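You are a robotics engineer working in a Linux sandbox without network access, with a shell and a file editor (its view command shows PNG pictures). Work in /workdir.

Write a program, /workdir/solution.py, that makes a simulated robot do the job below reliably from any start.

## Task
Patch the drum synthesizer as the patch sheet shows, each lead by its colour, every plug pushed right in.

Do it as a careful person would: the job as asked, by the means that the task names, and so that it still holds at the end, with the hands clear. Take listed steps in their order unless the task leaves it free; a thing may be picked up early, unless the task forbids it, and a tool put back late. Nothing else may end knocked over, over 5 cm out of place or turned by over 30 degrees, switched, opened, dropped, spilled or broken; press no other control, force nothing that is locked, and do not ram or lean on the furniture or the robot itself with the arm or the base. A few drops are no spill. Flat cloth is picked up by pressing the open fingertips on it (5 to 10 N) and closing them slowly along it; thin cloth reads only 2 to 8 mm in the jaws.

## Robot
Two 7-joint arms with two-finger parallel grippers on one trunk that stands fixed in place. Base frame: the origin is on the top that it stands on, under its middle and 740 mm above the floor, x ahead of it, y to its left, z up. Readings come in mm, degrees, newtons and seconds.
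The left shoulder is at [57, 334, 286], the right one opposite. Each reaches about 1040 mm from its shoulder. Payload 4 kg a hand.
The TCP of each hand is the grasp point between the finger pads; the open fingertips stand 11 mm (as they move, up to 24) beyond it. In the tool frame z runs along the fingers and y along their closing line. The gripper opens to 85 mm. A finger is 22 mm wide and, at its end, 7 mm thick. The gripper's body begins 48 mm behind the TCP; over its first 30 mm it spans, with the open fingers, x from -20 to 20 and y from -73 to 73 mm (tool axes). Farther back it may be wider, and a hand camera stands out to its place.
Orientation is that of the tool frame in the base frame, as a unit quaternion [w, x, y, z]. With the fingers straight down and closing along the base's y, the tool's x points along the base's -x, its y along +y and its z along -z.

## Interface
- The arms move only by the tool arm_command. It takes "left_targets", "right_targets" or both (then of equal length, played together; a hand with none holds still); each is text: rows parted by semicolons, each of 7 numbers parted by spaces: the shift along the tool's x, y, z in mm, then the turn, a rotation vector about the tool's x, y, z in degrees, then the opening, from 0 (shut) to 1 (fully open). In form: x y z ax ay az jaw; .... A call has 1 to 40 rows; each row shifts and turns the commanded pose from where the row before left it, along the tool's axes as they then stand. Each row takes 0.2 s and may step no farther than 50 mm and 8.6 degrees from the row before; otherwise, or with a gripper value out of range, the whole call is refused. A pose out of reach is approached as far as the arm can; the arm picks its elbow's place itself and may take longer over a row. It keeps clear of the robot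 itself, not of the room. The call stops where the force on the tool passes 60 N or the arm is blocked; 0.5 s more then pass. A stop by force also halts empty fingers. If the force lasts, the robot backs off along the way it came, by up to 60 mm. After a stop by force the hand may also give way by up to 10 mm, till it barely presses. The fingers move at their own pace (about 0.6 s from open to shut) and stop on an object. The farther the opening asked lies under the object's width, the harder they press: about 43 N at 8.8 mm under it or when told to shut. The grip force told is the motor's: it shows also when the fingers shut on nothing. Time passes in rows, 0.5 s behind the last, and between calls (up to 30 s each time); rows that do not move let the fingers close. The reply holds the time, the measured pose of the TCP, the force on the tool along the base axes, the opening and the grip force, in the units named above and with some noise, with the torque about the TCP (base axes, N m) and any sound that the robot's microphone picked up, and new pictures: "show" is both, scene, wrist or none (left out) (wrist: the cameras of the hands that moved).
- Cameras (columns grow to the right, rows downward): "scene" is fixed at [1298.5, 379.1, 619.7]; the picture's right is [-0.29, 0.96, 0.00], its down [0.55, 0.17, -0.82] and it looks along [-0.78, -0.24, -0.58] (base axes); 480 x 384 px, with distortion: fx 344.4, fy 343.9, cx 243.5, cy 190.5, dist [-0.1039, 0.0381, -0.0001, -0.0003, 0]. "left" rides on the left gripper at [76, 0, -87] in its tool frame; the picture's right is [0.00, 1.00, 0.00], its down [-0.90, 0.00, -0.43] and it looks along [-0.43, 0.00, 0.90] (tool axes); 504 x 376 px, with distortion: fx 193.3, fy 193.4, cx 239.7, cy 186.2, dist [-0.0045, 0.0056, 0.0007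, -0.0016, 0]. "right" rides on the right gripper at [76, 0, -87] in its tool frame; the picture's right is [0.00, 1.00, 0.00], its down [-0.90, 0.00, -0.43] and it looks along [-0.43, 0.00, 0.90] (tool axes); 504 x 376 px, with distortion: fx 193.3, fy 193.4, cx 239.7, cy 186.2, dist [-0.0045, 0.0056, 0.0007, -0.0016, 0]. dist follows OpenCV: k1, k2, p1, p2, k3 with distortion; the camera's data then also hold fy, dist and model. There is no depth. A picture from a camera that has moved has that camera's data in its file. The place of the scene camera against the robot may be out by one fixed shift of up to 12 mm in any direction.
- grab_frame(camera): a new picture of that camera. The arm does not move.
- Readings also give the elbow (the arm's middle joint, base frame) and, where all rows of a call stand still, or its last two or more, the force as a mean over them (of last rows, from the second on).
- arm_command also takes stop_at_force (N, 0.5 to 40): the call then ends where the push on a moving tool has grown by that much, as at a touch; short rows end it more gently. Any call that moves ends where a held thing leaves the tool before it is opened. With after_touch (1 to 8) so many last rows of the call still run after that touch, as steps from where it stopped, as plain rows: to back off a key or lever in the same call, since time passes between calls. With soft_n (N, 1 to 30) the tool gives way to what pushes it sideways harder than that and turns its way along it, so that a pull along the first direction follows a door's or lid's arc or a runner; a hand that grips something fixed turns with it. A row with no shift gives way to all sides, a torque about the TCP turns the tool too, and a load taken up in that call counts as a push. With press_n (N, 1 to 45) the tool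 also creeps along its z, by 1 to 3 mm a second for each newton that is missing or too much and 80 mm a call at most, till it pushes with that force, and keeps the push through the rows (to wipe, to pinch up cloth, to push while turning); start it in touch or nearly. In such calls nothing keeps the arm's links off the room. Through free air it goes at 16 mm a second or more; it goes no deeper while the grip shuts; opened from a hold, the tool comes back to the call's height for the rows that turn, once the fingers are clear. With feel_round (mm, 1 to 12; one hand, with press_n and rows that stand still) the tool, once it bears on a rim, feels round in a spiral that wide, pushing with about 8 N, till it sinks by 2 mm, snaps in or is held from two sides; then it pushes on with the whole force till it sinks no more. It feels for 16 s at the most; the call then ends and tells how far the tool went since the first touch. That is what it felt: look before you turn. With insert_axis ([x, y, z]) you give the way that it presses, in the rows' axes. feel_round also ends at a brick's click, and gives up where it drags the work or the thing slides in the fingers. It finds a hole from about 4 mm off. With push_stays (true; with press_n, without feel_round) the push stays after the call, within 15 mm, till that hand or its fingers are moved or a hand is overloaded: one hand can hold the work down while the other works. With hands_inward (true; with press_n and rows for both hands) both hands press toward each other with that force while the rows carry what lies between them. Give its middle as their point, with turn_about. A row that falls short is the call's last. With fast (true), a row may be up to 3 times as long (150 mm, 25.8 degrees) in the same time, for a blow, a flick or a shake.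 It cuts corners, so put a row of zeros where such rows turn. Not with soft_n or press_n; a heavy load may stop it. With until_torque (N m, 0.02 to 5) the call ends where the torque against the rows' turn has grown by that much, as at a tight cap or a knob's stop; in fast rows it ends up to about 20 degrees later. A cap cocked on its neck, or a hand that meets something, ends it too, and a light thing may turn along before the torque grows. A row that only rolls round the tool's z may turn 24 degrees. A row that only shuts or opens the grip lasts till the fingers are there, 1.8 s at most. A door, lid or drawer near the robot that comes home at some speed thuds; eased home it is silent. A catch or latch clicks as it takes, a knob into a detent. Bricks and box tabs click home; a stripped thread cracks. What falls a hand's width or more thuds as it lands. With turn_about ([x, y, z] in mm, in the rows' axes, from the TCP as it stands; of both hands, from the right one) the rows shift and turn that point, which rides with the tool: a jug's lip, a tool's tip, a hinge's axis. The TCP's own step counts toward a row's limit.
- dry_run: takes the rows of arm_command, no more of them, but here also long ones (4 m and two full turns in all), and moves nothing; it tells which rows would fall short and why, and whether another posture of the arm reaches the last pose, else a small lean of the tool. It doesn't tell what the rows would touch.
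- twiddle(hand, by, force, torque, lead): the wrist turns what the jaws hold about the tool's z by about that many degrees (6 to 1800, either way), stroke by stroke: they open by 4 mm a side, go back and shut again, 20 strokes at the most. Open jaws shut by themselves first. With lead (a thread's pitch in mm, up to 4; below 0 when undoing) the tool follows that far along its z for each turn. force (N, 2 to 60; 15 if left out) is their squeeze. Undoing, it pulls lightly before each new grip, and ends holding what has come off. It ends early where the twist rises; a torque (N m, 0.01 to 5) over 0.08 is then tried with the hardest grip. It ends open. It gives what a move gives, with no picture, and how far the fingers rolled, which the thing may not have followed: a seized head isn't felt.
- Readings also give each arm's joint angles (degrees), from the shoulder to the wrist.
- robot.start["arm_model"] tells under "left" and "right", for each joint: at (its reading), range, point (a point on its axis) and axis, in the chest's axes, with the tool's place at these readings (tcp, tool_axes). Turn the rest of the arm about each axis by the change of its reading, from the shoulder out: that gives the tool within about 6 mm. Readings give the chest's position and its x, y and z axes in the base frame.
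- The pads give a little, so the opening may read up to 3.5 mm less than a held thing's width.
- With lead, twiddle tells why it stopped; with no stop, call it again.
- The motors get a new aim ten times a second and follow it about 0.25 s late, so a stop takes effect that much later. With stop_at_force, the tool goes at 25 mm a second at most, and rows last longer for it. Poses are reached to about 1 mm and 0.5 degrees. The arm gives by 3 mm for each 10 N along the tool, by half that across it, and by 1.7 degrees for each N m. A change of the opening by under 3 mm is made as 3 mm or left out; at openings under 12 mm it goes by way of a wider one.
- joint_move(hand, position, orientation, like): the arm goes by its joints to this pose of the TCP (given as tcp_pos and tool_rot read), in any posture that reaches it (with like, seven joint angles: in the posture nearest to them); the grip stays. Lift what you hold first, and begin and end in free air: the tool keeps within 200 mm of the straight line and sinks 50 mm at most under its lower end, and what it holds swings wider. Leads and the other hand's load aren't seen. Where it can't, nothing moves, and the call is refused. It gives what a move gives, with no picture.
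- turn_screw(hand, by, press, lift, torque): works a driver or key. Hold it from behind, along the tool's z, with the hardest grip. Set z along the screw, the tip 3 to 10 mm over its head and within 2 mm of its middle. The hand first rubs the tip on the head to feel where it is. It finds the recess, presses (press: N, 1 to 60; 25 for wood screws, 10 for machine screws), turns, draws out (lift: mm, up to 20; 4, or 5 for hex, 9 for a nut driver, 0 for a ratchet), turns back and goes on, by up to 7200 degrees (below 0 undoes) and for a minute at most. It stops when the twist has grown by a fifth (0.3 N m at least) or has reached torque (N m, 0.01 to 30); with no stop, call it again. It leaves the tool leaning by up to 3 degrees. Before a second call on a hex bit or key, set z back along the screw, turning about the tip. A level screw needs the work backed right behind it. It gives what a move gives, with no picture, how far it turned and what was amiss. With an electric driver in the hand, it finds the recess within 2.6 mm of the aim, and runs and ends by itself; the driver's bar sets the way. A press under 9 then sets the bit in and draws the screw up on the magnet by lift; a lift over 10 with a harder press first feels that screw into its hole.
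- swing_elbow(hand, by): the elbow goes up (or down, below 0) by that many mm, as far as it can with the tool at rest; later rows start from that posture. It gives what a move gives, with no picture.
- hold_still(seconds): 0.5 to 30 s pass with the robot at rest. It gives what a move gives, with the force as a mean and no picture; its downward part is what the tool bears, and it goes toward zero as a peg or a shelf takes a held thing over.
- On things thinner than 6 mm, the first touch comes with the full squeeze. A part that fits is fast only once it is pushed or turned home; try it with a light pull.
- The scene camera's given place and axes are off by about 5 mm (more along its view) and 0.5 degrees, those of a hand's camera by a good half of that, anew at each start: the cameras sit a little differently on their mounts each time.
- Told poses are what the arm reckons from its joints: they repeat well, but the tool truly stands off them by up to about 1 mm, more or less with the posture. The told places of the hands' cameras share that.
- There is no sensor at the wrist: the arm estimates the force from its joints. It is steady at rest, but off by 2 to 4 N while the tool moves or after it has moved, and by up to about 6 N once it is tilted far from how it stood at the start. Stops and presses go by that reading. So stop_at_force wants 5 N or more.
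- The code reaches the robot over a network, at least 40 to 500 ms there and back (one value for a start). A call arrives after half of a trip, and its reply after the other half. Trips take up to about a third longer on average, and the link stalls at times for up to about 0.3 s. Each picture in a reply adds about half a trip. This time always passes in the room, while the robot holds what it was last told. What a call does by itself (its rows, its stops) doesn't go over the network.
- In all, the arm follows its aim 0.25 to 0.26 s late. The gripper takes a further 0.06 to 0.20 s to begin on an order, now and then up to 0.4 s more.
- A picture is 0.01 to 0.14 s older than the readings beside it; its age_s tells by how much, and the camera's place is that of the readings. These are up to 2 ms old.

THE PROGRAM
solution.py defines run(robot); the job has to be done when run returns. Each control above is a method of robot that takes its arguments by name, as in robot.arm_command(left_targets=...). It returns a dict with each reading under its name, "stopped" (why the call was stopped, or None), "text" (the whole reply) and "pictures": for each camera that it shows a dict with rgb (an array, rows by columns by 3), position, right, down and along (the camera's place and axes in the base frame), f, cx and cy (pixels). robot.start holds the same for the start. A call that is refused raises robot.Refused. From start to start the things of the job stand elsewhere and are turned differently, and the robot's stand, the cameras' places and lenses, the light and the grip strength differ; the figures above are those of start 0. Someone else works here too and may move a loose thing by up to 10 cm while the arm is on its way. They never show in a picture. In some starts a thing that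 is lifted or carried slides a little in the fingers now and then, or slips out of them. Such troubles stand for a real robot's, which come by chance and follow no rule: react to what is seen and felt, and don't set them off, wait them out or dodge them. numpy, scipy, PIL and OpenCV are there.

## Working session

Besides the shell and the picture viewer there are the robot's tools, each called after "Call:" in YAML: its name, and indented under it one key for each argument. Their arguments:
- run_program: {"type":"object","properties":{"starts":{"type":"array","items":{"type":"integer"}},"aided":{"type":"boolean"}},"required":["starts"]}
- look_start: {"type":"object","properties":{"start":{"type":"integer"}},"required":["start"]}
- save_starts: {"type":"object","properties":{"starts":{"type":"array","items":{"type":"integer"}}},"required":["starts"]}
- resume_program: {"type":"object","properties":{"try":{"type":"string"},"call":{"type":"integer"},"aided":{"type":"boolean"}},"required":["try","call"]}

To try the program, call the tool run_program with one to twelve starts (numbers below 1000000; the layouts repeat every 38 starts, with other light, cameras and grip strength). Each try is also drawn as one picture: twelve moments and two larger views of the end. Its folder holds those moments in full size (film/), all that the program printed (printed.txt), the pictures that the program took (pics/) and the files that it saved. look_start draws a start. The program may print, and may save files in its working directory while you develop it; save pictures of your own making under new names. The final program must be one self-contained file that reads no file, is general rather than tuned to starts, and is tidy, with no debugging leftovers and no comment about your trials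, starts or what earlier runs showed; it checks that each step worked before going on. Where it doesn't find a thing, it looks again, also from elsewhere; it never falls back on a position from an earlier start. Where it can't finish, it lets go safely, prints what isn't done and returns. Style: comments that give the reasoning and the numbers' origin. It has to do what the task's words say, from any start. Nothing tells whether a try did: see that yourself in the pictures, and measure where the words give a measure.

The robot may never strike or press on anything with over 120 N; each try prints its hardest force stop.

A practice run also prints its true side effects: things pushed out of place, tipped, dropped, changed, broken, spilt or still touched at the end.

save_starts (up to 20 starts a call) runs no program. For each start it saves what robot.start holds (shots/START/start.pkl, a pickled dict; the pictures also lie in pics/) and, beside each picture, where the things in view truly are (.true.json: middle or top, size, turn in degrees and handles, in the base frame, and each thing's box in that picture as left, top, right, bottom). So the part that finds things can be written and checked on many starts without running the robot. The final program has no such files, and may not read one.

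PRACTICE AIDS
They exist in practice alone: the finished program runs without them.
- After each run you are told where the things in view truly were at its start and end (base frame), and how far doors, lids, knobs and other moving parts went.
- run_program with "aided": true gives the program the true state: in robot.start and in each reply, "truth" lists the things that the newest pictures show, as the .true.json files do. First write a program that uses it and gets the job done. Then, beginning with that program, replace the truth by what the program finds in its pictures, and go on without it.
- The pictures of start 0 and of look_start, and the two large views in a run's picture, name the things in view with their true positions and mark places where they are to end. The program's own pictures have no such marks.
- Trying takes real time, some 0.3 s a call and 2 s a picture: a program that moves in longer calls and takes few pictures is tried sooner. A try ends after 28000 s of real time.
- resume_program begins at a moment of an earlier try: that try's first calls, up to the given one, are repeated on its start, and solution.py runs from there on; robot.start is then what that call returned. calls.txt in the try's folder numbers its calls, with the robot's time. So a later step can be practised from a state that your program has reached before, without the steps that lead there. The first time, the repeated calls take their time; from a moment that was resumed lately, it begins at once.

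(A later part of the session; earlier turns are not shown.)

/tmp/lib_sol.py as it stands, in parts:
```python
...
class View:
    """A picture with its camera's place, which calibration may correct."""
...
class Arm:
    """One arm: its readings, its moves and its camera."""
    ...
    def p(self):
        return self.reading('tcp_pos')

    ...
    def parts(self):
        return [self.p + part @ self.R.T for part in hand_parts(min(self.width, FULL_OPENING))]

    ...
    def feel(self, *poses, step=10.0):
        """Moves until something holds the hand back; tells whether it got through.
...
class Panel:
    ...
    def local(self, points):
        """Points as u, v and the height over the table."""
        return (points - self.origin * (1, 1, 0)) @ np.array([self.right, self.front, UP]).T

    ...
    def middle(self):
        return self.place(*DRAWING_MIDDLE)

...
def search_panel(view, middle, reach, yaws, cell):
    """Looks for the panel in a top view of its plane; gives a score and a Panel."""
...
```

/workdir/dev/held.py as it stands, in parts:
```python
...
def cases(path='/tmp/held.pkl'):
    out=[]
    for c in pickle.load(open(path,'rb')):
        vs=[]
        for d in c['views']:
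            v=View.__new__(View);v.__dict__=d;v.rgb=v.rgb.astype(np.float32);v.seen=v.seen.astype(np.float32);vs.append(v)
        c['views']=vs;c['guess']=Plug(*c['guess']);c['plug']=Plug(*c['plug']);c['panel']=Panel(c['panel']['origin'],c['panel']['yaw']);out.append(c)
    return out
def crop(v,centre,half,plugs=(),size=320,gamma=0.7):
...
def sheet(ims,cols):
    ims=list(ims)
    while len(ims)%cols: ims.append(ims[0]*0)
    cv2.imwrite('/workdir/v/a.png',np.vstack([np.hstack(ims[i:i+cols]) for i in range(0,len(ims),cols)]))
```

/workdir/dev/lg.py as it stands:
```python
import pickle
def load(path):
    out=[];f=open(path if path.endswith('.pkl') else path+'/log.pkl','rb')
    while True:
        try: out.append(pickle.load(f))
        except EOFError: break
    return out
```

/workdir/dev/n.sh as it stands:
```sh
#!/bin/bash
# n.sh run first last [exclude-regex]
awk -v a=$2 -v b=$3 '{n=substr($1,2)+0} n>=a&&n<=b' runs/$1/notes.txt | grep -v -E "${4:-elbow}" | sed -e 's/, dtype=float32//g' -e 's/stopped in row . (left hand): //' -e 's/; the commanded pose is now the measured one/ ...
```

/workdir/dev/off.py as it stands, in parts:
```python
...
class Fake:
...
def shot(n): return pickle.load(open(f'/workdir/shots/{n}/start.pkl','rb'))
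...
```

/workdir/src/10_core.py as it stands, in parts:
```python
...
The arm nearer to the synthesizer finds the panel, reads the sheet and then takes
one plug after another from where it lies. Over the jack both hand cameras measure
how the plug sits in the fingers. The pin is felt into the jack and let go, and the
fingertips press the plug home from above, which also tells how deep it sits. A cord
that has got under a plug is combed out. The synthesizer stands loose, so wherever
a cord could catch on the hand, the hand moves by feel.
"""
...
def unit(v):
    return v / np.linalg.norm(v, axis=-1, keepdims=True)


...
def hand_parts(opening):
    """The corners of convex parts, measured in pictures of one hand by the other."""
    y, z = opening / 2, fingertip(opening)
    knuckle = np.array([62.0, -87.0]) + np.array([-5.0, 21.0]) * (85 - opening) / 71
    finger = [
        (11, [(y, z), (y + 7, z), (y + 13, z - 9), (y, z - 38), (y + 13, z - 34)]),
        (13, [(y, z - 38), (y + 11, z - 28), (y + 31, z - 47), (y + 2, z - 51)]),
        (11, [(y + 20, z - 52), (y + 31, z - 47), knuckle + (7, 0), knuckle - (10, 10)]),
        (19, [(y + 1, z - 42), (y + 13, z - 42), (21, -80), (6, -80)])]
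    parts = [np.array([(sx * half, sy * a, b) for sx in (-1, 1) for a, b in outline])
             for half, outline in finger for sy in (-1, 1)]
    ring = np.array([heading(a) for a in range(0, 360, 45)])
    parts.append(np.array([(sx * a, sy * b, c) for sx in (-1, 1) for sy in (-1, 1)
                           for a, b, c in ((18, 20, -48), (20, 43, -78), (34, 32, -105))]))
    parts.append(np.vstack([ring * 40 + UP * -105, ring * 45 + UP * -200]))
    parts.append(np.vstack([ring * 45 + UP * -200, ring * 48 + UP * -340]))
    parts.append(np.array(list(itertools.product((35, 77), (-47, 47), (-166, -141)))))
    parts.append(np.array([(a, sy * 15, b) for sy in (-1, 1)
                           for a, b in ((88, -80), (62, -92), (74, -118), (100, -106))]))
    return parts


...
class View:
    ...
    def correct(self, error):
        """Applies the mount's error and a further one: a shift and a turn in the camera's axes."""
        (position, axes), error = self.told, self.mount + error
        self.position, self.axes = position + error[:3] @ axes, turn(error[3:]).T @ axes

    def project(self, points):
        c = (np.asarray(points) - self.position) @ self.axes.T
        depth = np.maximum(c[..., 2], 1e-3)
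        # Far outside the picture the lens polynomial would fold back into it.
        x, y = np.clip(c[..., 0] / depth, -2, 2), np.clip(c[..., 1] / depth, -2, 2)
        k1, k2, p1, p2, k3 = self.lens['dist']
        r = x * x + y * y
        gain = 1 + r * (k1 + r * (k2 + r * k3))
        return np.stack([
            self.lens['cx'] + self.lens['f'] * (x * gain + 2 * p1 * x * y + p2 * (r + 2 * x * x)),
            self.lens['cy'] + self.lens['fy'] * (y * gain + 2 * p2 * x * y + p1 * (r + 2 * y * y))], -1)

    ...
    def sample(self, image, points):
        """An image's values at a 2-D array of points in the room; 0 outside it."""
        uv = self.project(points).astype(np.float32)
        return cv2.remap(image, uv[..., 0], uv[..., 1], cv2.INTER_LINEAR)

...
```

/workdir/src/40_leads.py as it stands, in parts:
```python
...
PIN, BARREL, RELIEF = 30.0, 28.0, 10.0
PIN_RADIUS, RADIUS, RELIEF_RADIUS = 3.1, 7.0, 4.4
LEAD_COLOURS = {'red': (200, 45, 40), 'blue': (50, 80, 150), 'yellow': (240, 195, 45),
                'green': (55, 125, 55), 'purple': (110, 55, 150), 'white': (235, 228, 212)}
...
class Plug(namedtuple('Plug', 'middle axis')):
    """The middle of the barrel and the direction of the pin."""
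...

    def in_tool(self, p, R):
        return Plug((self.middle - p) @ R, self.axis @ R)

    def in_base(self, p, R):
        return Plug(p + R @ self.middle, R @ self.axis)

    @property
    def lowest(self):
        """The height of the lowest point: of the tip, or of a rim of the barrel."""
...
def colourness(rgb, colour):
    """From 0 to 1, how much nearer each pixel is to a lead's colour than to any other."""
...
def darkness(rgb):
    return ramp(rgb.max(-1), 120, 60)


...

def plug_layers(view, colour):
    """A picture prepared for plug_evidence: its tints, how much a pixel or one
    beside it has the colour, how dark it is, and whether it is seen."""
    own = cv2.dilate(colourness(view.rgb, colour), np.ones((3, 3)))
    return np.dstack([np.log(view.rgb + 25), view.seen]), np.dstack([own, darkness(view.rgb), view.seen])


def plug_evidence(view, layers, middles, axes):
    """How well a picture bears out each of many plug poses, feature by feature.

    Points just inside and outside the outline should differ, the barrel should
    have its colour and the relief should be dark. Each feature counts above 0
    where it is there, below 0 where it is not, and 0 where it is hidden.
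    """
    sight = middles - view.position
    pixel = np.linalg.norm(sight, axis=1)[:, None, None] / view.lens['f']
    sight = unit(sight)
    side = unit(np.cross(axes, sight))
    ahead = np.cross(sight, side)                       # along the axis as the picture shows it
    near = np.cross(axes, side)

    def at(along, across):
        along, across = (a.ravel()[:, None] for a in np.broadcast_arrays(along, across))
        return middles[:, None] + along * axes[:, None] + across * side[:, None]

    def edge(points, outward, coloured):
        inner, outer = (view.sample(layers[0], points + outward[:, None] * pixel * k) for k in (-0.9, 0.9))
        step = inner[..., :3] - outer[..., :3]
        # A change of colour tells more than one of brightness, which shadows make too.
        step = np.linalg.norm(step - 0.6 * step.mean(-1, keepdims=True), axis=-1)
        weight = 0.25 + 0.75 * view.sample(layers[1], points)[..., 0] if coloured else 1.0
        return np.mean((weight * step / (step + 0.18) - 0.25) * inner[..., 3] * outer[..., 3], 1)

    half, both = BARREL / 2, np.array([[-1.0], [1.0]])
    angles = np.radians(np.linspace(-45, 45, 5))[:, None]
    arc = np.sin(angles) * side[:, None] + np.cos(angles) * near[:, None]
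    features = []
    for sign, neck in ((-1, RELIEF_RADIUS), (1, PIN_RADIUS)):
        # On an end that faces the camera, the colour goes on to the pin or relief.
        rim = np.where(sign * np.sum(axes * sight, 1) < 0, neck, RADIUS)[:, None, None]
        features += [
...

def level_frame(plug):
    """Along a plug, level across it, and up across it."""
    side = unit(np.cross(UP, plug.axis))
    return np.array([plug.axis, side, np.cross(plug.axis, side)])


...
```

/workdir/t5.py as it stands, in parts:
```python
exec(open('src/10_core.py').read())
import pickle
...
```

```bash
cd /workdir; dev/n.sh 018_start0 0 330 "elbow|held|follow" 170
```

```text
#16 32s panel 0.61 [496.5 123.5 61. ] 46.95 {'left': ([-0.1, 0.1, -1.6, -0.2, 0.1, 0.4]), 'right': ([-1.7, -1.9, 0.8, -0.1, -0.1, -0.1])} 0.11
#25 50s stock {'red': [[270.0, -133.0], [288.0, -191.0]], 'white': [[415.0, 10.0], [390.0, 64.0]], 'yellow': [[-275.0, 146.0], [-238.0, 99.0]], 'blue': [[-87.0, 99.0], [-
#25 50s === step blue
#31 58s seen blue [(([-87., 99., 18.]), -1, 0, ([2.5, 2.5])), (([-125., 145., 18.]), 2, 2, ([2.5, 2.4]))]
#36 63s take blue [-86.7 99.9 18. ] [ 74.1 -67.2 -0.2] [ 1.2 -0.2 -0. ] [2.4] Grasp(lean=63, skew=20, flipped=False)
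#39 67s grip 14.00 42.2 [ 1. -0.4 -0.3] [-0.5 1. 1.8]
#42 68s carry (1, 2) -131.17 190.00 0 []
#55 94s press -1.50 10.40 11.90 [ 2. -0.9] [-10.9 8.8 45. ] None
#57 96s touch -0.90 [-0.2 1.1 4.2]
#62 102s === step blue
#68 109s seen blue [(([-114., 150., 28.]), -43, 20, ([2.5, 2.1]))]
#73 113s take blue [-115.5 150.3 27.6] [ 4.4 -94.1 -33.6] [-0.8 -0.7 -0.2] [2.3] Grasp(lean=63, skew=0, flipped=False)
#76 118s grip 13.70 43.1 [-0.1 0.3 0.2] [-0.7 -0.5 0. ]
#79 121s carry (2, 0) -137.56 190.00 0 [(109.48354171996263)]
#93 157s press -1.50 10.40 11.50 [2. 0.6] [-9.1 2.7 40.1] heard: snap None
#95 160s touch -0.40 [-3.2 0.8 6.6]
#100 171s === step green
#106 179s seen green [(([-200., 144., 18.]), 1, 0, ([2. , 1.8])), (([-163., 98., 18.]), -1, -2, ([2. , 1.9]))]
#113 188s take green [-163.3 99.4 18.4] [ 75.3 -65.8 2.7] [ 0.6 -1. 0. ] [1.9] Grasp(lean=58, skew=0, flipped=False)
#116 194s grip 14.00 43.1 [-0.3 0.6 -0.2] [-2.1 0.1 0.7]
#119 197s carry (2, 1) -126.07 190.00 0 []
#133 231s press -1.10 10.40 8.60 [ 0.8 -0.2] [-9. 4.8 39.4] heard: snap None
#135 233s touch -0.60 [-1.7 1.7 5. ]
#140 245s === step green
#149 257s seen green [(([-112., 84., 31.]), -58, 23, ([1.9, 1.8]))]
#156 269s take green [-112.7 85.2 30.3] [-18.5 -89.9 -39.7] [ 0.3 -0.7 -0.3] [1.9] Grasp(lean=63, skew=0, flipped=False)
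#159 274s grip 14.00 43.4 [-0.2 -0.2 0.7] [-1.4 -0.3 -0.1]
#162 278s carry (3, 1) -166.34 190.00 0 [(136.33838592291846)]
#176 322s press -21.00 10.40 14.00 [-0.2 -0.7] [-1. -0.2 2.3] None
#178 324s touch -21.00 [-0.5 -0.6 -1.3]
#180 326s TROUBLE green the plug is not in its jack
#182 336s === step green
#215 402s TROUBLE green no loose green plug is in sight
#217 405s === step yellow
#223 412s seen yellow [(([-238., 98., 18.]), 2, 0, ([2.8, 2.8])), (([-276., 144., 18.]), 1, 0, ([2.6, 2.9]))]
#229 420s take yellow [-238.1 98.5 18. ] [ 75.1 -66. 0.3] [ 0.5 -0.3 -0. ] [2.9] Grasp(lean=63, skew=0, flipped=False)
#232 424s grip 14.00 43.1 [-0.2 -0. 0.7] [-1.1 0. -0.4]
#235 426s carry (1, 1) -128.89 190.00 0 []
#249 457s press -1.60 10.40 11.50 [2.1 0.2] [-8. 7.3 43.5] heard: snap None
#251 459s touch -1.20 [-2.5 0. 4.3]
#256 471s === step yellow
#265 481s seen yellow [(([-135., 69., 25.]), -67, 14, ([2.6, 2.6]))]
#272 494s take yellow [-135.8 69.5 25. ] [-34.9 -90.5 -24.3] [-0. -0.8 -0.2] [2.7] Grasp(lean=63, skew=0, flipped=False)
#274 498s stop F [461.2 -9.6 50.2] -111.01 47.87 [-1.1 0.7 1.9] to [460.5 -9.3 43.7]
#275 499s stop F [461.5 -10.1 49.4] -110.81 47.80 [-1.7 0.4 1. ] to [460.5 -9.3 43.7]
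#275 499s TROUBLE yellow the hand did not get down
#278 509s === step yellow
#287 520s seen yellow [(([-134., 68., 26.]), -69, 16, ([2.6, 2.8]))]
#293 530s take yellow [-134.7 68.3 25.6] [-35.1 -89.5 -27.5] [-0.4 -0.5 -0.2] [2.8] Grasp(lean=63, skew=0, flipped=False)
#296 535s grip 14.00 43.1 [ 0.9 -0.6 1.7] [-2.3 1.2 4.6]
#299 538s carry (3, 0) -146.95 190.00 0 [(139.26673361099458)]
#313 578s press -1.90 10.40 11.50 [3. 1.1] [-10.2 3.4 39.6] heard: snap None
#316 580s stop F [616. 243.8 122.8] -147.12 -0.77 [-1.7 0.7 5.5] to [614.1 246.9 325. ]
#317 589s === step purple
#323 597s seen purple [(([-351., 143., 18.]), -1, -2, ([2.2, 1.8])), (([-313., 97., 18.]), -1, -2, ([2. , 1.9]))]
#329 604s take purple [-312.9 97.7 18.5] [ 74.4 -66.8 3.6] [ 0.3 -0.3 0. ] [1.9] Grasp(lean=53, skew=0, flipped=False)
10 seated 8 home
```

```bash
cd /workdir; cat > dev/lay.py <<'E'
exec(open('/workdir/dev/off.py').read())
out={}
for n in range(38):
    st=shot(n);v=View('scene',st['pictures']['scene'])
    s,P=search_panel(v,(500,0),600,range(0,360,4),4)
    rd=dict(st);A=[Arm(Fake(st),a,rd) for a in ('left','right')]
    A.sort(key=lambda a:np.linalg.norm(a.shoulder-P.middle))
    print(n,'%.2f'%s,P.middle[:2].round(),P.yaw,A[0].name,'sh',P.local(A[0].shoulder).round(),'other',P.local(A[1].shoulder).round(),'idle tcp',A[1].p.round(),P.local(A[1].p).round())
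    out[n]=(P.origin,P.yaw)
pickle.dump(out,open('/workdir/dev/layouts.pkl','wb'))
E
time python dev/lay.py
```

```text
0 0.56 [584. 139.] 48 left sh [-123. -474.  286.] other [-610.  -27.  286.] idle tcp [ 499. -336.  244.] [-325.  302.  244.]
1 0.72 [600. 169.] 48 left sh [-154. -464.  286.] other [-651.  -15.  286.] idle tcp [452. -82. 321.] [-202.  106.  321.]
2 0.77 [584. 144.] 48 left sh [-128. -471.  286.] other [-620.  -19.  286.] idle tcp [ 500. -335.  245.] [-329.  306.  245.]
3 0.62 [591. 136.] 44 left sh [-163. -465.  286.] other [-621.   20.  286.] idle tcp [ 499. -336.  284.] [-310.  324.  284.]
4 0.57 [588. 136.] 44 left sh [-161. -463.  286.] other [-620.   22.  286.] idle tcp [374. -46. 335.] [-197.   30.  335.]
5 0.73 [604. 127.] 44 left sh [-167. -481.  286.] other [-625.    5.  286.] idle tcp [ 499. -335.  244.] [-313.  308.  244.]
6 0.76 [608. 156.] 44 left sh [-191. -464.  286.] other [-653.   17.  286.] idle tcp [ 499. -335.  244.] [-336.  325.  244.]
7 0.77 [576. 120.] 44 left sh [-142. -467.  286.] other [-605.   14.  286.] idle tcp [ 499. -336.  272.] [-288.  323.  272.]
8 0.76 [587. 139.] 44 left sh [-163. -461.  286.] other [-623.   24.  286.] idle tcp [372. -57. 356.] [-207.   40.  356.]
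9 0.76 [641. 154.] 44 left sh [-206. -484.  286.] other [-670.   -2.  286.] idle tcp [375. -25. 334.] [-231.   -9.  334.]
10 0.80 [590. 174.] 44 left sh [-188. -427.  286.] other [-651.   46.  286.] idle tcp [ 447. -107.  296.] [-214.  151.  296.]
11 0.79 [578. 145.] 48 left sh [-125. -466.  286.] other [-617.  -14.  286.] idle tcp [ 498. -336.  244.] [-327.  311.  244.]
12 0.65 [614. 172.] 44 left sh [-203. -445.  286.] other [-666.   29.  286.] idle tcp [450. -99. 302.] [-222.  129.  302.]
13 0.80 [604. 141.] 44 left sh [-175. -471.  286.] other [-636.   14.  286.] idle tcp [457. -48. 274.] [-153.   82.  274.]
14 0.65 [618. 153.] 44 left sh [-190. -470.  286.] other [-648.    8.  286.] idle tcp [ 499. -336.  330.] [-341.  317.  330.]
15 0.76 [571. 132.] 48 left sh [-106. -466.  286.] other [-602.  -17.  286.] idle tcp [ 499. -335.  270.] [-312.  307.  270.]
16 0.76 [596. 164.] 44 left sh [-182. -447.  286.] other [-646.   36.  286.] idle tcp [372. -55. 337.] [-229.   50.  337.]
17 0.72 [614. 150.] 44 left sh [-186. -470.  286.] other [-654.    9.  286.] idle tcp [ 499. -335.  245.] [-336.  317.  245.]
18 0.76 [622. 166.] 48 left sh [-166. -482.  286.] other [-662.  -33.  286.] idle tcp [375. -25. 293.] [-224.   -7.  293.]
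19 0.75 [491. 320.] 92 left sh [ 114. -380.  286.] other [-555. -408.  286.] idle tcp [ 499. -335.  245.] [-571.   33.  245.]
20 0.78 [594. 125.] 44 left sh [-157. -475.  286.] other [-617.   10.  286.] idle tcp [375. -34. 336.] [-184.   11.  336.]
21 0.75 [588. 149.] 44 left sh [-165. -450.  286.] other [-631.   31.  286.] idle tcp [365. -92. 343.] [-243.   66.  343.]
22 0.80 [588. 144.] 44 left sh [-167. -458.  286.] other [-630.   24.  286.] idle tcp [ 499. -335.  245.] [-313.  331.  245.]
23 0.67 [602. 159.] 44 left sh [-182. -454.  286.] other [-651.   24.  286.] idle tcp [ 499. -335.  244.] [-334.  332.  244.]
24 0.76 [611. 148.] 44 left sh [-182. -469.  286.] other [-647.   14.  286.] idle tcp [453. -79. 363.] [-187.  102.  363.]
25 0.78 [612. 161.] 48 left sh [-155. -477.  286.] other [-654.  -29.  286.] idle tcp [449. -99. 280.] [-218.  101.  280.]
26 0.76 [607. 155.] 44 left sh [-189. -463.  286.] other [-649.   22.  286.] idle tcp [363. -98. 354.] [-268.   60.  354.]
27 0.80 [596. 108.] 44 left sh [-146. -489.  286.] other [-608.   -4.  286.] idle tcp [454. -75. 373.] [-146.   81.  373.]
28 0.78 [621. 160.] 44 left sh [-199. -459.  286.] other [-662.   15.  286.] idle tcp [365. -92. 355.] [-276.   51.  355.]
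29 0.76 [609. 175.] 44 left sh [-199. -447.  286.] other [-663.   36.  286.] idle tcp [374. -40. 325.] [-235.   40.  325.]
30 0.78 [577. 122.] 48 left sh [-107. -481.  286.] other [-601.  -29.  286.] idle tcp [364. -97. 351.] [-222.   36.  351.]
31 0.58 [619. 156.] 48 left sh [-160. -489.  286.] other [-652.  -37.  286.] idle tcp [375. -29. 300.] [-216.  -10.  300.]
32 0.77 [589. 158.] 44 left sh [-172. -446.  286.] other [-637.   37.  286.] idle tcp [368. -75. 333.] [-236.   62.  333.]
33 0.75 [607. 163.] 48 left sh [-155. -474.  286.] other [-651.  -24.  286.] idle tcp [452. -90. 305.] [-208.  102.  305.]
34 0.72 [599. 154.] 44 left sh [-176. -455.  286.] other [-641.   27.  286.] idle tcp [458. -35. 361.] [-149.   86.  361.]
35 0.62 [592. 150.] 44 left sh [-168. -450.  286.] other [-635.   28.  286.] idle tcp [450. -95. 308.] [-187.  126.  308.]
36 0.76 [581. 177.] 44 left sh [-181. -428.  286.] other [-649.   51.  286.] idle tcp [ 499. -335.  306.] [-331.  360.  306.]
37 0.76 [556. 141.] 44 left sh [-139. -437.  286.] other [-605.   43.  286.] idle tcp [ 499. -336.  244.] [-288.  351.  244.]
real	0m54.164s
user	0m53.948s
sys	0m0.396s
```

View /workdir/start0/pics/000_scene.png

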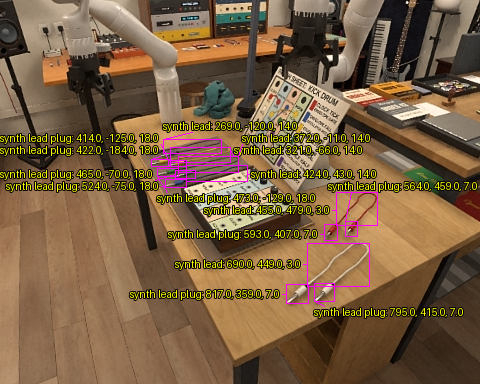

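```bash
cd /workdir; for r in 0 4 10 19 25 31; do echo == $r; grep -E " entry| press| touch" runs/018_start$r/notes.txt | sed -e 's/it sank and bears again, or is held from two sides/sank/' -e 's/stopped in row . (left hand): //' -e 's/; the commanded pose is now the measured one//' -e 's/(left hand): //' -e 's/  */ /g' | cut -c1-175; done | head -150
```

```text
== 0
#50 87s entry (1, 2) -26.83 [ 1.6 -0.1 -29.1] [-0.3 -2.5 -0.5] [-0.1 0.8 1.4] heard: snap sank
#55 94s press -1.50 10.40 11.90 [ 2. -0.9] [-10.9 8.8 45. ] None
#57 96s touch -0.90 [-0.2 1.1 4.2]
#88 150s entry (2, 0) -27.57 [ -0.1 0.2 -18.1] [-0.4 -1.9 -0.1] [-0.2 0.3 0.4] sank
#93 157s press -1.50 10.40 11.50 [2. 0.6] [-9.1 2.7 40.1] heard: snap None
#95 160s touch -0.40 [-3.2 0.8 6.6]
#128 224s entry (2, 1) -32.94 [ 1.5 2.6 -17.9] [-0.2 -3.3 -0.6] [-0.1 0.8 0.5] sank
#133 231s press -1.10 10.40 8.60 [ 0.8 -0.2] [-9. 4.8 39.4] heard: snap None
#135 233s touch -0.60 [-1.7 1.7 5. ]
#171 314s entry (3, 1) -32.00 [ 3.1 -0.3 -18.4] [ 1.6 -1.2 -1.1] [-0.1 -0.7 1.5] sank
#176 322s press -21.00 10.40 14.00 [-0.2 -0.7] [-1. -0.2 2.3] None
#178 324s touch -21.00 [-0.5 -0.6 -1.3]
#244 451s entry (1, 1) -26.08 [ 1.4 1.8 -20.4] [-0.6 -1.2 -0.3] [-1. 1.9 2.1] sank
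#249 457s press -1.60 10.40 11.50 [2.1 0.2] [-8. 7.3 43.5] heard: snap None
#251 459s touch -1.20 [-2.5 0. 4.3]
#308 570s entry (3, 0) -29.08 [ 3.7 2.1 -19.7] [ 0.3 -1.4 -0.5] [-0.5 0.3 -1. ] sank
#313 578s press -1.90 10.40 11.50 [3. 1.1] [-10.2 3.4 39.6] heard: snap None
#344 635s entry (2, 2) -36.99 [ 1. 1. -19.5] [-0.5 -0.4 -0.4] [ 0.3 -0.4 2. ] sank
#349 642s press -1.50 10.40 11.50 [ 1.2 -0.9] [-13. 4.9 41.3] heard: snap None
#351 645s touch -0.80 [-3.6 1.1 4.4]
#384 716s entry (3, 3) -28.81 [ 3.8 0.6 -18.9] [-0.5 -3.2 -0.4] [1.1 0.1 1. ] sank
#389 723s press 8.70 10.40 11.20 [ 0.6 -0.5] [-17.4 5.4 43.7] None
#455 809s entry (1, 0) -30.30 [ 4.2 2.7 -30.1] [-0.1 -3.5 -0.3] [-0.5 -0.4 2.3] heard: snap sank
#460 816s press -1.10 10.40 10.40 [ 0.6 -0.3] [-15.4 4.8 44.5] None
#462 818s touch -0.30 [-1.6 1.4 1.4]
#540 982s entry (2, 3) -31.89 [ -0.1 0.7 -19.5] [-1.3 -2.1 -1.2] [ 0.9 -0.2 0.7] sank
#545 989s press -1.10 10.40 11.50 [2.1 0.2] [-8.3 2.6 41. ] heard: snap None
#547 991s touch -0.70 [-0.7 0.3 3.3]
#607 1132s entry (0, 1) -36.51 [ 0.2 1.6 -18.6] [ 0. -1.7 -0.2] [1.6 1.6 0.8] sank
#612 1139s press -1.10 10.40 11.90 [2.4 0.4] [-9.2 5.6 42.7] heard: snap None
#614 1142s touch -0.50 [-1. -1.1 4.3]
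== 4
#50 92s entry (1, 2) -40.30 [ 3. 3.7 -29.6] [-0.2 -3.7 -0.8] [ 4. -1.4 -0.8] heard: snap sank
#55 101s press -2.50 10.90 12.50 [ 1.9 -1.4] [-10. 3.8 44.7] None
#57 103s touch -1.20 [-1.2 -0.3 3.6]
#89 162s entry (2, 0) -32.48 [ 2.7 1.2 -19.4] [-0.7 -3. -0. ] [ 2.2 -2.4 -0.9] sank
#94 169s press -2.90 10.90 12.50 [ 2.1 -0.3] [-11.6 1. 44.2] heard: snap None
#96 172s touch -24.80 [ 0.9 -3.8 -0.5]
#157 256s entry (2, 1) -35.77 [ 2.9 0.4 -19.3] [-0.2 -1.7 0.5] [ 1.9 -2.1 -1. ] sank
#162 265s press -2.60 10.90 10.90 [ 1.7 -0.4] [-6.5 0.7 26.2] heard: snap None
#164 267s touch -1.80 [ 0.1 -1.8 2.3]
#196 329s entry (3, 1) -29.56 [ 3.1 2.1 -19.2] [ 0.7 -2.5 0.1] [ 2.2 -2.4 0.6] sank
#201 336s press -3.30 10.40 12.50 [1.6 0.2] [-9.5 -0.4 35.9] heard: snap None
#203 339s touch -2.00 [-1.4 -3.1 1.8]
#236 398s entry (1, 1) -39.34 [ 1.8 3.9 -30.1] [-0.4 -2.6 -0.7] [ 2.9 -2.4 -0.9] heard: snap sank
#241 406s press -27.60 10.40 14.00 [-0.5 -1.6] [ 1.5 -2.1 2.5] None
#243 408s touch -27.30 [-0.1 -3.3 -0.4]
#293 498s entry (2, 2) -42.60 [ 0.9 1.4 -19.3] [-1. -1.8 0.3] [ 0.9 -1.9 -1.1] sank
#298 506s press -2.20 10.90 12.50 [ 2.1 -2.5] [-11.9 3.9 40.5] heard: snap None
#300 509s touch -1.70 [-1.3 -1.8 1.9]
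#349 590s entry (1, 0) -24.70 [ 1.2 1.6 -18.8] [-0.8 -2.9 -0.3] [ 2.2 -1.6 -0.3] sank
#354 597s press -1.70 10.40 8.10 [1.7 0.2] [-11.6 5.4 44.2] heard: snap None
#356 600s touch -1.30 [-2.2 1.8 4.1]
#519 799s entry (2, 3) -31.84 [ 2.4 1.4 -19.5] [-0.4 -1.5 -0.2] [ 1.4 -3.7 -0.8] sank
#524 806s press 7.90 10.40 9.10 [ 0.7 -1. ] [-17.5 6.3 44. ] None
#526 809s touch -1.50 [-2.1 -1.2 2.4]
#562 912s entry (0, 1) -34.92 [ -2.8 -3.5 -23.5] [-2. -1.4 -1.5] [ 3.4 -0.3 -1.4] the held thing left the tool
#567 919s press -27.50 14.00 13.50 [-0.1 -1.3] [-2.4 0. 12.8] heard: snap None
#569 922s touch -27.50 [ 2. -2.8 -2.1]
#846 1451s entry (0, 0) -12.25 [ 1.5 0.8 -3.4] [ 0.8 -0.4 0.1] [ 2.4 -1.5 8.2] None
#848 1459s entry (0, 0) -12.25 [-2.2 2.5 -9.4] [-0.4 -0.1 0.3] [ 2.6 0.6 -1.3] sank
#853 1466s press -21.90 10.90 10.90 [-0.4 -0.7] [ 1.3 -3.1 1.4] None
#855 1469s touch -7.40 [-0.5 -1. -2.8]
== 10
#50 92s entry (1, 2) -25.53 [ 1.6 0.7 -19.3] [-0.7 -5. -0.6] [-1.6 0.3 1.4] sank
#55 99s press -2.00 10.70 11.80 [-0.2 -1.4] [-13.1 5.9 42.1] heard: snap None
#84 150s entry (2, 0) -23.03 [ 0.7 0.9 -31.8] [-0.5 -1.1 -0.4] [-1.8 1.3 0.4] heard: snap sank
#89 157s press -1.60 10.70 11.80 [ 0.9 -0.2] [-13.3 1. 45.5] None
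#91 159s touch -0.70 [-2.7 1.6 6.3]
#125 226s entry (2, 1) -35.58 [ 3. 0.8 -29.6] [ 0.3 -2.8 -0.2] [-1.4 0.9 0.8] heard: snap sank
#130 233s press -2.40 10.70 12.60 [1.3 0.7] [-16. 5. 45.7] None
#164 302s entry (3, 1) -25.95 [ 1.2 1.1 -18. ] [-0.6 -1.7 -0.3] [-1.3 1.6 1.2] sank
#169 309s press -2.30 10.40 11.80 [1.7 0.8] [-13.2 2.3 37.3] heard: snap None
#171 311s touch -0.60 [-4.2 -0.1 5.3]
#203 370s entry (1, 1) -39.46 [ 2.5 3.9 -29.9] [-0.4 -4.1 -0.7] [-1.4 1.1 1.4] heard: snap sank
#208 378s press -1.60 10.40 12.60 [ 1.5 -1. ] [-12.1 7.6 45.8] None
#210 380s touch -1.60 [-4.4 1.2 4.5]
#284 512s entry (2, 2) -37.21 [ 3.8 2.8 -19. ] [-0.3 -5. 0.1] [-2.1 0.6 0.9] sank
#289 519s press -1.10 10.70 12.60 [ 1. -1.7] [-11.7 3.6 40.4] heard: snap None
#291 522s touch -0.60 [-3.7 0.7 3.7]
#342 611s entry (1, 0) -24.55 [ 1.7 2.2 -28.4] [-0.4 -2.9 -0.8] [-3.3 2.4 0.6] heard: snap sank
#347 618s press -1.60 10.40 11.80 [ 1.1 -1. ] [-12.6 4.7 44.5] None
#349 621s touch -0.60 [-2.4 1.8 3.5]
== 19
#51 105s entry (1, 2) -37.87 [ 1.5 1.1 -19.4] [-0.3 -1.7 -0.5] [-0.7 0.1 -0.6] sank
#56 113s press -22.00 10.90 13.70 [1.5 1.9] [-3.7 1.9 13.9] None
#58 115s touch -22.10 [0. 0.3 0.3]
#87 159s entry (1, 2) -32.64 [-4.1 -1.1 -6.3] [ 0.6 -3.6 -0.4] [0.3 0.2 0.1] sank
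#89 167s entry (1, 2) -32.64 [-0.7 -4.5 -6.1] [-0.1 -1.9 -0.4] [-0.3 0.7 0.8] sank
#100 185s entry (1, 2) -31.65 [-0.7 -5.9 -0.8] [-0.5 -2.4 -0.4] [-1.2 -0.1 0.3] sank
#102 203s entry (1, 2) -31.65 [-5.3 0.5 -5.6] [-3.1 -2.5 -3.4] [-9.1 1.9 3.9] None
#113 222s entry (1, 2) -54.97 [-2.9 -2.8 0.7] [-0.7 -2.2 -0.3] [0.6 0.4 1.6] sank
#115 240s entry (1, 2) -54.97 [ -8.4 -11.6 -2.1] [-2.7 -0.2 -2.9] [2.8 0.3 6.9] None
#148 310s entry (2, 1) -37.73 [ 0.9 -1.2 -53.1] [-2.7 -1.1 -2.5] [-2.7 4.4 7.1] None
#153 317s press -69.40 10.90 10.90 [ 2. -2.7] [-0.7 0.5 0.2] None
#155 325s touch -9.00 [-1. -0.8 -1.3]
#224 438s entry (1, 1) -41.00 [ -2.4 -4. -54. ] [-2.9 -0.7 -3. ] [-0.6 0.7 7.2] None
#229 446s press -50.80 11.30 14.00 [ 1.3 -1. ] [-3.3 -2.6 10.5] None
#231 452s touch -9.90 [-1.7 0.2 -0.1]
#284 564s entry (3, 0) -38.54 [ 4.1 -0.2 -54.7] [-1.1 -3.6 -1.7] [-3.3 2.6 7.9] None
#289 572s press -68.50 10.50 10.50 [ 2.8 -4.7] [-1.6 0.2 2.7] None
#291 580s touch -9.20 [-1.6 1.5 -0.3]
#324 641s entry (2, 2) -38.84 [ 2.6 0.4 -50. ] [ 0.3 -1.6 0.7] [-2.2 0.8 1.1] sank
#329 649s press -63.90 10.50 10.50 [0.2 0.2] [-1.7 0.2 1.3] None
#331 656s touch -7.10 [-1.5 -0.8 -0.8]
== 25
#50 127s entry (1, 2) -27.63 [-2.5 0.7 -4.1] [ 1.2 -0.5 0.7] [ 2.8 -2.5 7.3] None
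#52 145s entry (1, 2) -27.63 [ 1. 14.1 -39.3] [-0.1 0.1 -0.2] [0.1 0.7 0.8] sank
#57 154s press -26.00 10.80 19.60 [ 4.6 -5.6] [-3.8 -2.2 32.1] None
#59 158s touch -26.20 [-0.5 -0.1 0.3]
#88 216s entry (1, 2) -21.63 [ 7.4 6.1 -37.3] [-0. -0.1 0.1] [ 0.1 -1. 1.5] sank
#93 224s press -22.90 10.80 17.20 [ 8.4 -1.6] [ 8.9 -2. 26.8] None
#95 227s touch -20.50 [ 1.1 -0.9 4.6]
#125 292s entry (2, 1) -28.67 [ 6.4 10.7 -38. ] [-0.1 0.5 0. ] [0.2 0.6 0.2] sank
#130 300s press -28.40 10.80 11.50 [ 2.1 -2.3] [-5.9 2.4 34.5] None
#132 305s touch -28.30 [-0.8 1.3 0.1]
#163 366s entry (2, 1) -22.41 [ 3.5 3.2 -2.9] [ 0.1 -0.5 0.1] [0.2 1.9 6.7] None
#165 379s entry (2, 1) -22.41 [ -0.6 4.2 -37.1] [-0.3 -0.2 0.1] [-0.6 1.9 1.6] sank
#170 387s press -28.20 10.80 13.70 [3.4 0.2] [-7. 3.7 32.9] None
#172 391s touch -25.10 [ 0. -0.8 -0.6]
#201 451s entry (1, 1) -28.83 [-0.3 -4.3 -4.6] [ 0.5 -0.3 -0.3] [4.9 0.8 5.1] None
#203 461s entry (1, 1) -28.83 [ 1.2 11.3 -37.7] [-0.3 -0.5 -0.1] [-0.1 0.2 2. ] sank
#208 470s press -28.20 10.80 13.70 [ 0.3 -2.1] [-5.1 2.4 26.2] None
#210 474s touch -19.20 [ 1. 0.3 -1.2]
#248 534s entry (1, 1) -31.45 [ 4.8 2.4 -23.5] [-0.2 -1.7 -0.2] [1.4 2.2 2.3] sank
#253 542s press -1.60 10.80 12.40 [ 1.5 -0.6] [-13.4 6.1 45.1] heard: snap None
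#255 545s touch -1.30 [-2. 1. 5.]
#303 636s entry (2, 2) -31.84 [-0.4 -4.3 -3.7] [ 1.5 -0.4 0.5] [4.7 0.2 6.2] None
#305 654s entry (2, 2) -31.84 [ -5.1 14.7 -32.2] [-1.4 -0.8 0.6] [0.2 1.7 1. ] sank
#310 662s press -21.00 10.80 13.70 [ 2.7 -2.9] [-9. 2.4 32.7] None
#312 666s touch -20.90 [2.9 1.9 6. ]
#341 724s entry (2, 2) -24.53 [ 10.6 5.2 -31.2] [-1. -1.8 0.2] [-0.8 1.3 1.4] sank
#346 733s press -20.10 10.80 13.90 [ 6.4 -7.5] [ 2. -5.6 25.7] None
#348 737s touch -21.90 [ 0.5 0.6 -1.4]
#378 792s entry (1, 0) -29.35 [ 3.2 3. -28.3] [ 0.4 -1. 0.1] [1.5 2. 2.8] sank
#383 800s press -1.50 10.80 12.40 [ 1.7 -1.4] [-9.2 4.6 44.6] heard: snap None
#385 802s touch -0.50 [-0.4 0.4 5.2]
#424 885s entry (0, 0) -21.78 [ -0.1 7.2 -38.8] [0.2 0.7 0.6] [0.1 1.8 1. ] sank
#429 893s press -28.40 10.80 13.90 [-0.3 -2.7] [-5.2 -0.7 21.6] None
#431 897s touch -17.00 [ 0.5 1.3 -0.7]
== 31
#50 110s entry (1, 2) -27.01 [ 2. 1. -28.7] [-0.3 -3. -0.5] [ 1.1 -0.4 1.2] heard: snap sank
#55 119s press -1.50 10.70 12.90 [ 1. -1.5] [-10. 5.8 44.5] None
#57 122s touch -1.30 [0.3 2. 4.7]
#88 187s entry (2, 0) -25.74 [ -0.3 0. -19.2] [-0.9 -0.2 -0.1] [ 1.5 -0.1 -1. ] sank
#93 195s press -1.40 10.70 11.80 [2. 0.7] [-10.5 1.9 43.5] heard: snap None
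#95 198s touch -2.20 [-1.4 1. 1.7]
#126 276s entry (2, 1) -37.86 [ 4.4 2.8 -19.3] [ 0.6 -3.9 0.3] [ 2.3 -1.8 -0.9] sank
#131 285s press -2.10 10.70 12.60 [ 0. -1.] [-10.5 6.9 41.1] heard: snap None
```

```bash
cd /workdir; cp -r src src_018; python - <<'E'
import re
p='src/10_core.py';s=open(p).read()
s=s.replace('''one plug after another from where it lies. Over the jack both hand cameras measure
how the plug sits in the fingers. The pin is felt into the jack and let go, and the
fingertips press the plug home from above, which also tells how deep it sits. A cord
that has got under a plug is combed out. The synthesizer stands loose, so wherever
a cord could catch on the hand, the hand moves by feel.''','''one plug after another from where it lies. Over the jack the hand's camera measures
how the plug sits in the fingers. The pin is felt into the jack and let go, and the
fingertips press the plug home from above, which also tells how deep it sits. A cord
that has got under a plug is combed out. The synthesizer stands loose, so wherever
a cord could catch on the hand, the hand moves by feel.''')
s=s.replace('''    parts.append(np.array(list(itertools.product((35, 77), (-47, 47), (-166, -141)))))
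''','''    parts.append(np.array(list(itertools.product((35, 77), (-47, 47), (-166, -141)))))
    parts.append(np.array(list(itertools.product((-58, -30), (-15, 15), (-120, -81)))))
''')
s=s.replace('''    def project(self, points):''','''    def in_tool(self, p, R):
        """The view in the frame of the tool that carries the camera."""
        view = copy.copy(self)
        view.told = (self.told[0] - p) @ R, self.told[1] @ R
        view.correct(0)
        return view

    def project(self, points):''')
open(p,'w').write(s)

p='src/40_leads.py';s=open(p).read()
s=s.replace("'red': (200, 45, 40)","'red': (195, 62, 52)")
a=s.index('def plug_layers');b=s.index('def level_frame')
new='''def plug_layers(view, colour):
    """A picture prepared for Outlines: its log colours, how much a pixel or one
    beside it has the colour, how dark it is, and whether it is seen."""
    own = cv2.dilate(colourness(view.rgb, colour), np.ones((3, 3)))
    return np.dstack([np.log(view.rgb + 25), view.seen]), np.dstack([own, darkness(view.rgb), view.seen])


class Outlines:
    """Many poses of a plug, and how well one picture bears each of them out."""

    def __init__(self, view, layers, plugs):
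        self.view, self.layers, self.plugs = view, layers, plugs
        sight = plugs.middle - view.position
        self.pixel = np.linalg.norm(sight, axis=1)[:, None, None] / view.lens['f']
        self.sight = unit(sight)[:, None]
        self.side = unit(np.cross(plugs.axis[:, None], self.sight))
        self.ahead = np.cross(self.sight, self.side)        # along the axis as the picture shows it
        self.near = np.cross(plugs.axis[:, None], self.side)

    def at(self, along, across=0.0):
        along, across = (a.ravel()[:, None] for a in np.broadcast_arrays(along, across))
        return self.plugs.middle[:, None] + along * self.plugs.axis[:, None] + across * self.side

    def arc(self, toward, degrees, count):
        angles = np.radians(np.linspace(-degrees, degrees, count))[:, None]
        return np.sin(angles) * self.side + np.cos(angles) * toward

    def contrast(self, points, outward):
        """How much the picture changes across an outline, and whether it is seen there."""
        inner, outer = (self.view.sample(self.layers[0], points + outward * self.pixel * k) for k in (-0.9, 0.9))
        step = inner[..., :3] - outer[..., :3]
        # A change of colour tells more than one of brightness, which shadows make too.
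        return np.linalg.norm(step - 0.6 * step.mean(-1, keepdims=True), axis=-1), inner[..., 3] * outer[..., 3]

    def relief(self):
        return self.view.sample(self.layers[1], self.at(-BARREL / 2 - np.linspace(4, RELIEF - 2, 3), [[-1], [1]]))

    def lying(self):
        """The features of a loose plug: its outline, its barrel's colour and its dark relief.
        Each counts above 0 where it is there, below 0 where it is not, and 0 where it is hidden."""
        def edge(points, outward, coloured):
            step, seen = self.contrast(points, outward)
            weight = 0.25 + 0.75 * self.view.sample(self.layers[1], points)[..., 0] if coloured else 1.0
            return np.mean((weight * step / (step + 0.18) - 0.25) * seen, 1)

        half, features = BARREL / 2, []
        facing = np.sum(self.plugs.axis[:, None] * self.sight, 2, keepdims=True)
        for sign, neck in ((-1, RELIEF_RADIUS), (1, PIN_RADIUS)):
            # On an end that faces the camera, the colour goes on to the pin or relief.
            rim = self.arc(self.near, 45, 5) * np.where(sign * facing < 0, neck, RADIUS)
            features += [
                edge(self.at(np.linspace(2 - half, half - 2, 9), sign * RADIUS), sign * self.side, True),
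                edge(self.at(sign * half) + rim, sign * self.ahead, True),
                edge(self.at(half + np.linspace(3, PIN - 4, 9), sign * PIN_RADIUS), sign * self.side, False)]
        fill = self.view.sample(self.layers[1], self.at(np.linspace(3 - half, half - 3, 6), [[-3.5], [3.5]]))
        relief = self.relief()
        return np.array(features + [np.mean((fill[..., 0] - 0.6) * fill[..., 2], 1),
                                    np.mean((relief[..., 1] - 0.6) * relief[..., 2], 1)])

    def held(self):
        """The score of a plug in the fingers. Their shade spoils its colour, so only edges count;
        the barrel's rims and the pin's round end tell how far it has slid and turned."""
        def edge(points, outward):
            step, _ = self.contrast(points, outward)
            return np.mean(step / (step + 0.25), 1)

        half, tip = BARREL / 2, self.arc(self.ahead, 50, 7)
        score = self.relief()[..., 1].mean(1) + edge(self.at(half + PIN - PIN_RADIUS) + tip * PIN_RADIUS, tip)
        for along, degrees, radius in ((half, 60, RADIUS), (-half, 45, RADIUS), (-half, 40, RELIEF_RADIUS)):
            score += edge(self.at(along) + self.arc(self.near, degrees, 7) * radius, self.ahead)
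        for sign in (-1, 1):
            score += 0.5 * edge(self.at(np.linspace(2 - half, half - 2, 9), sign * RADIUS), self.side)
            score += edge(self.at(half + np.linspace(8, PIN - 4, 9), sign * PIN_RADIUS), self.side)
        return score


def best_near(guess, frame, spread, score, count):
    """The plug near a guess that scores best, as a batch of one.

    frame holds three directions: along the guess, and two across it. spread
    tells how far the guess may be off along them (mm), and how far it may point
    off toward the last two (degrees). Ever narrower clouds of poses are tried,
    each drawn round the best of the one before. score is given their offsets
    too, in units of the spread.
    """
    def plugs(x):
        return Plug(guess.middle + x[:, :3] @ frame, unit(guess.axis + np.radians(x[:, 3:]) @ frame[1:]))

    random = np.random.default_rng(0)
    mean, cover = np.zeros(5), np.diag(np.square(spread))
    for share in (1, 2.5, 4, 5, 5, 7, 7, 7, 7):
        x = random.multivariate_normal(mean, cover, int(count / share))
        best = x[np.argsort(score(plugs(x), x / spread))[-30:]]
        mean, cover = best.mean(0), 1.3 * np.cov(best.T) + 0.1 * cover
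    return plugs(mean[None])


def fit_plug(views, colour, guess, frame, spread, ground=None):
    """The loose plug near a guess that the views bear out best, and the evidence in each.
    Where the height of the ground is given, a plug that rests on it is preferred."""
    layers = [plug_layers(view, colour) for view in views]

    def evidence(plugs):
        return np.array([Outlines(view, layer, plugs).lying() for view, layer in zip(views, layers)])

    def score(plugs, offsets):
        over = 0 if ground is None else plugs.lowest - ground
        return (evidence(plugs).sum((0, 1)) - 0.02 * np.sum(offsets ** 2, 1)
                - np.maximum(-0.15 * over, 0.04 * np.minimum(over, 8)))

    best = best_near(guess, frame, spread, score, 1500)
    return Plug(best.middle[0], best.axis[0]), evidence(best)[..., 0]


def fit_held(views, colour, guess):
    """The plug in the fingers, from views in the tool frame.

    Flat pads let it slide and turn between them, but hardly across them. It
    mostly sits as it was taken, yet a pull on its cord can turn it far.
    """
    layers = [plug_layers(view, colour) for view in views]
    closing = np.array([0.0, 1.0, 0.0])

    def score(plugs, offsets):
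        return (np.mean([Outlines(view, layer, plugs).held() for view, layer in zip(views, layers)], 0)
                - 0.1 * np.sum(np.log1p(offsets ** 2 * (0.6, 0.6, 0.6, 0.6, 1.5)), 1))

    frame = np.array([guess.axis, closing, np.cross(guess.axis, closing)])
    best = best_near(guess, frame, (4, 1.1, 2.7, 2, 11), score, 5000)
    return Plug(best.middle[0], best.axis[0])


def convincing(evidence, least=1.3):
    """A plug in clear view scores 2 to 3; a cord, a print or a shadow under 1.2."""
    return evidence.sum() > least and evidence[-2] > 0.1


'''
s=s[:a]+new+s[b:]
open(p,'w').write(s)
E
cat > dev/h3.py <<'E'
exec(open('/workdir/dev/held.py').read())
import time
C=[c for c in cases() if c['T']];E=[];ims=[];t0=time.time()
for c in C:
    v=c['views'][0];g=c['guess'].in_tool(c['p'],c['R'])
    p=fit_held([v.in_tool(c['p'],c['R'])],c['colour'],g).in_base(c['p'],c['R']);v.correct(0)
    T=np.array(c['T']['centre']);s=unit(T-v.position);y=c['frame'][1];n=np.cross(s,y)
    err=p.middle+p.axis*10-T;ge=c['guess'].middle+c['guess'].axis*10-T
    Tc=p.middle+p.axis*10-s*(err@s);r=unit(p.tip-v.position);b=r@(Tc-v.position);d=b+np.sqrt(max(34**2-((Tc-v.position)@(Tc-v.position)-b*b),0));tip=v.position+r*d
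    tl=np.degrees(np.arccos(-unit(tip-Tc)[2]))
    E.append([err@s,err@y,err@n,ge@s,(p.tip-tip)@c['frame'][2],(c['guess'].tip-tip)@c['frame'][2]])
    if abs(E[-1][4])>1.5 or abs(E[-1][5])>4: print(c['run'][9:],c['call'],c['colour'],np.array(E[-1]),'tilt %.0f %.0f %d'%(np.degrees(np.arccos(-p.axis[2])),tl,c['T']['tilt']));ims.append(crop(v,p.middle+p.axis*10,45,[p],240))
E=np.array(E);print(len(E),np.median(E,0),1.48*np.median(np.abs(E-np.median(E,0)),0),np.abs(E).max(0),(time.time()-t0)/len(E))
sheet(ims[:18],6)
E
python dev/h3.py
```

```text
4 516 white [-2.8  0.7 -0.6 -2.3 -1.5 -0.1] tilt 2 4 3
4 559 white [-5.  -0.5 -0.5 -3.7 -2.6  0.2] tilt 5 8 8
4 843 red [-3.6  0.4  0.  -6.1 -2.2 -6.6] tilt 7 6 6
10 81 blue [ 3.1 -0.6 -0.3  1.3  1.8  1.1] tilt 1 1 5
10 122 green [-1.7 -0.2 -1.2 -1.7 -0.6  6.4] tilt 11 13 3
25 237 yellow [ 0.7  0.  -0.4  1.2  0.3  5.6] tilt 8 8 2
19 96 blue [-0.1  0.2  0.5  6.6 -0.  17.2] tilt 17 17 17
19 109 blue [-0.2 -0.7  0.8  8.3  0.  23.5] tilt 28 29 32
19 145 green [ 6.5  0.3 -0.3 -0.2  3.6 -0.8] tilt 3 1 1
50 [-0.1  0.   0.4 -0.3 -0.  -0. ] [1.1 0.6 0.5 1.7 0.7 1.6] [ 6.5  1.3  1.6  8.3  3.6 23.5] 0.20611056804656983
```

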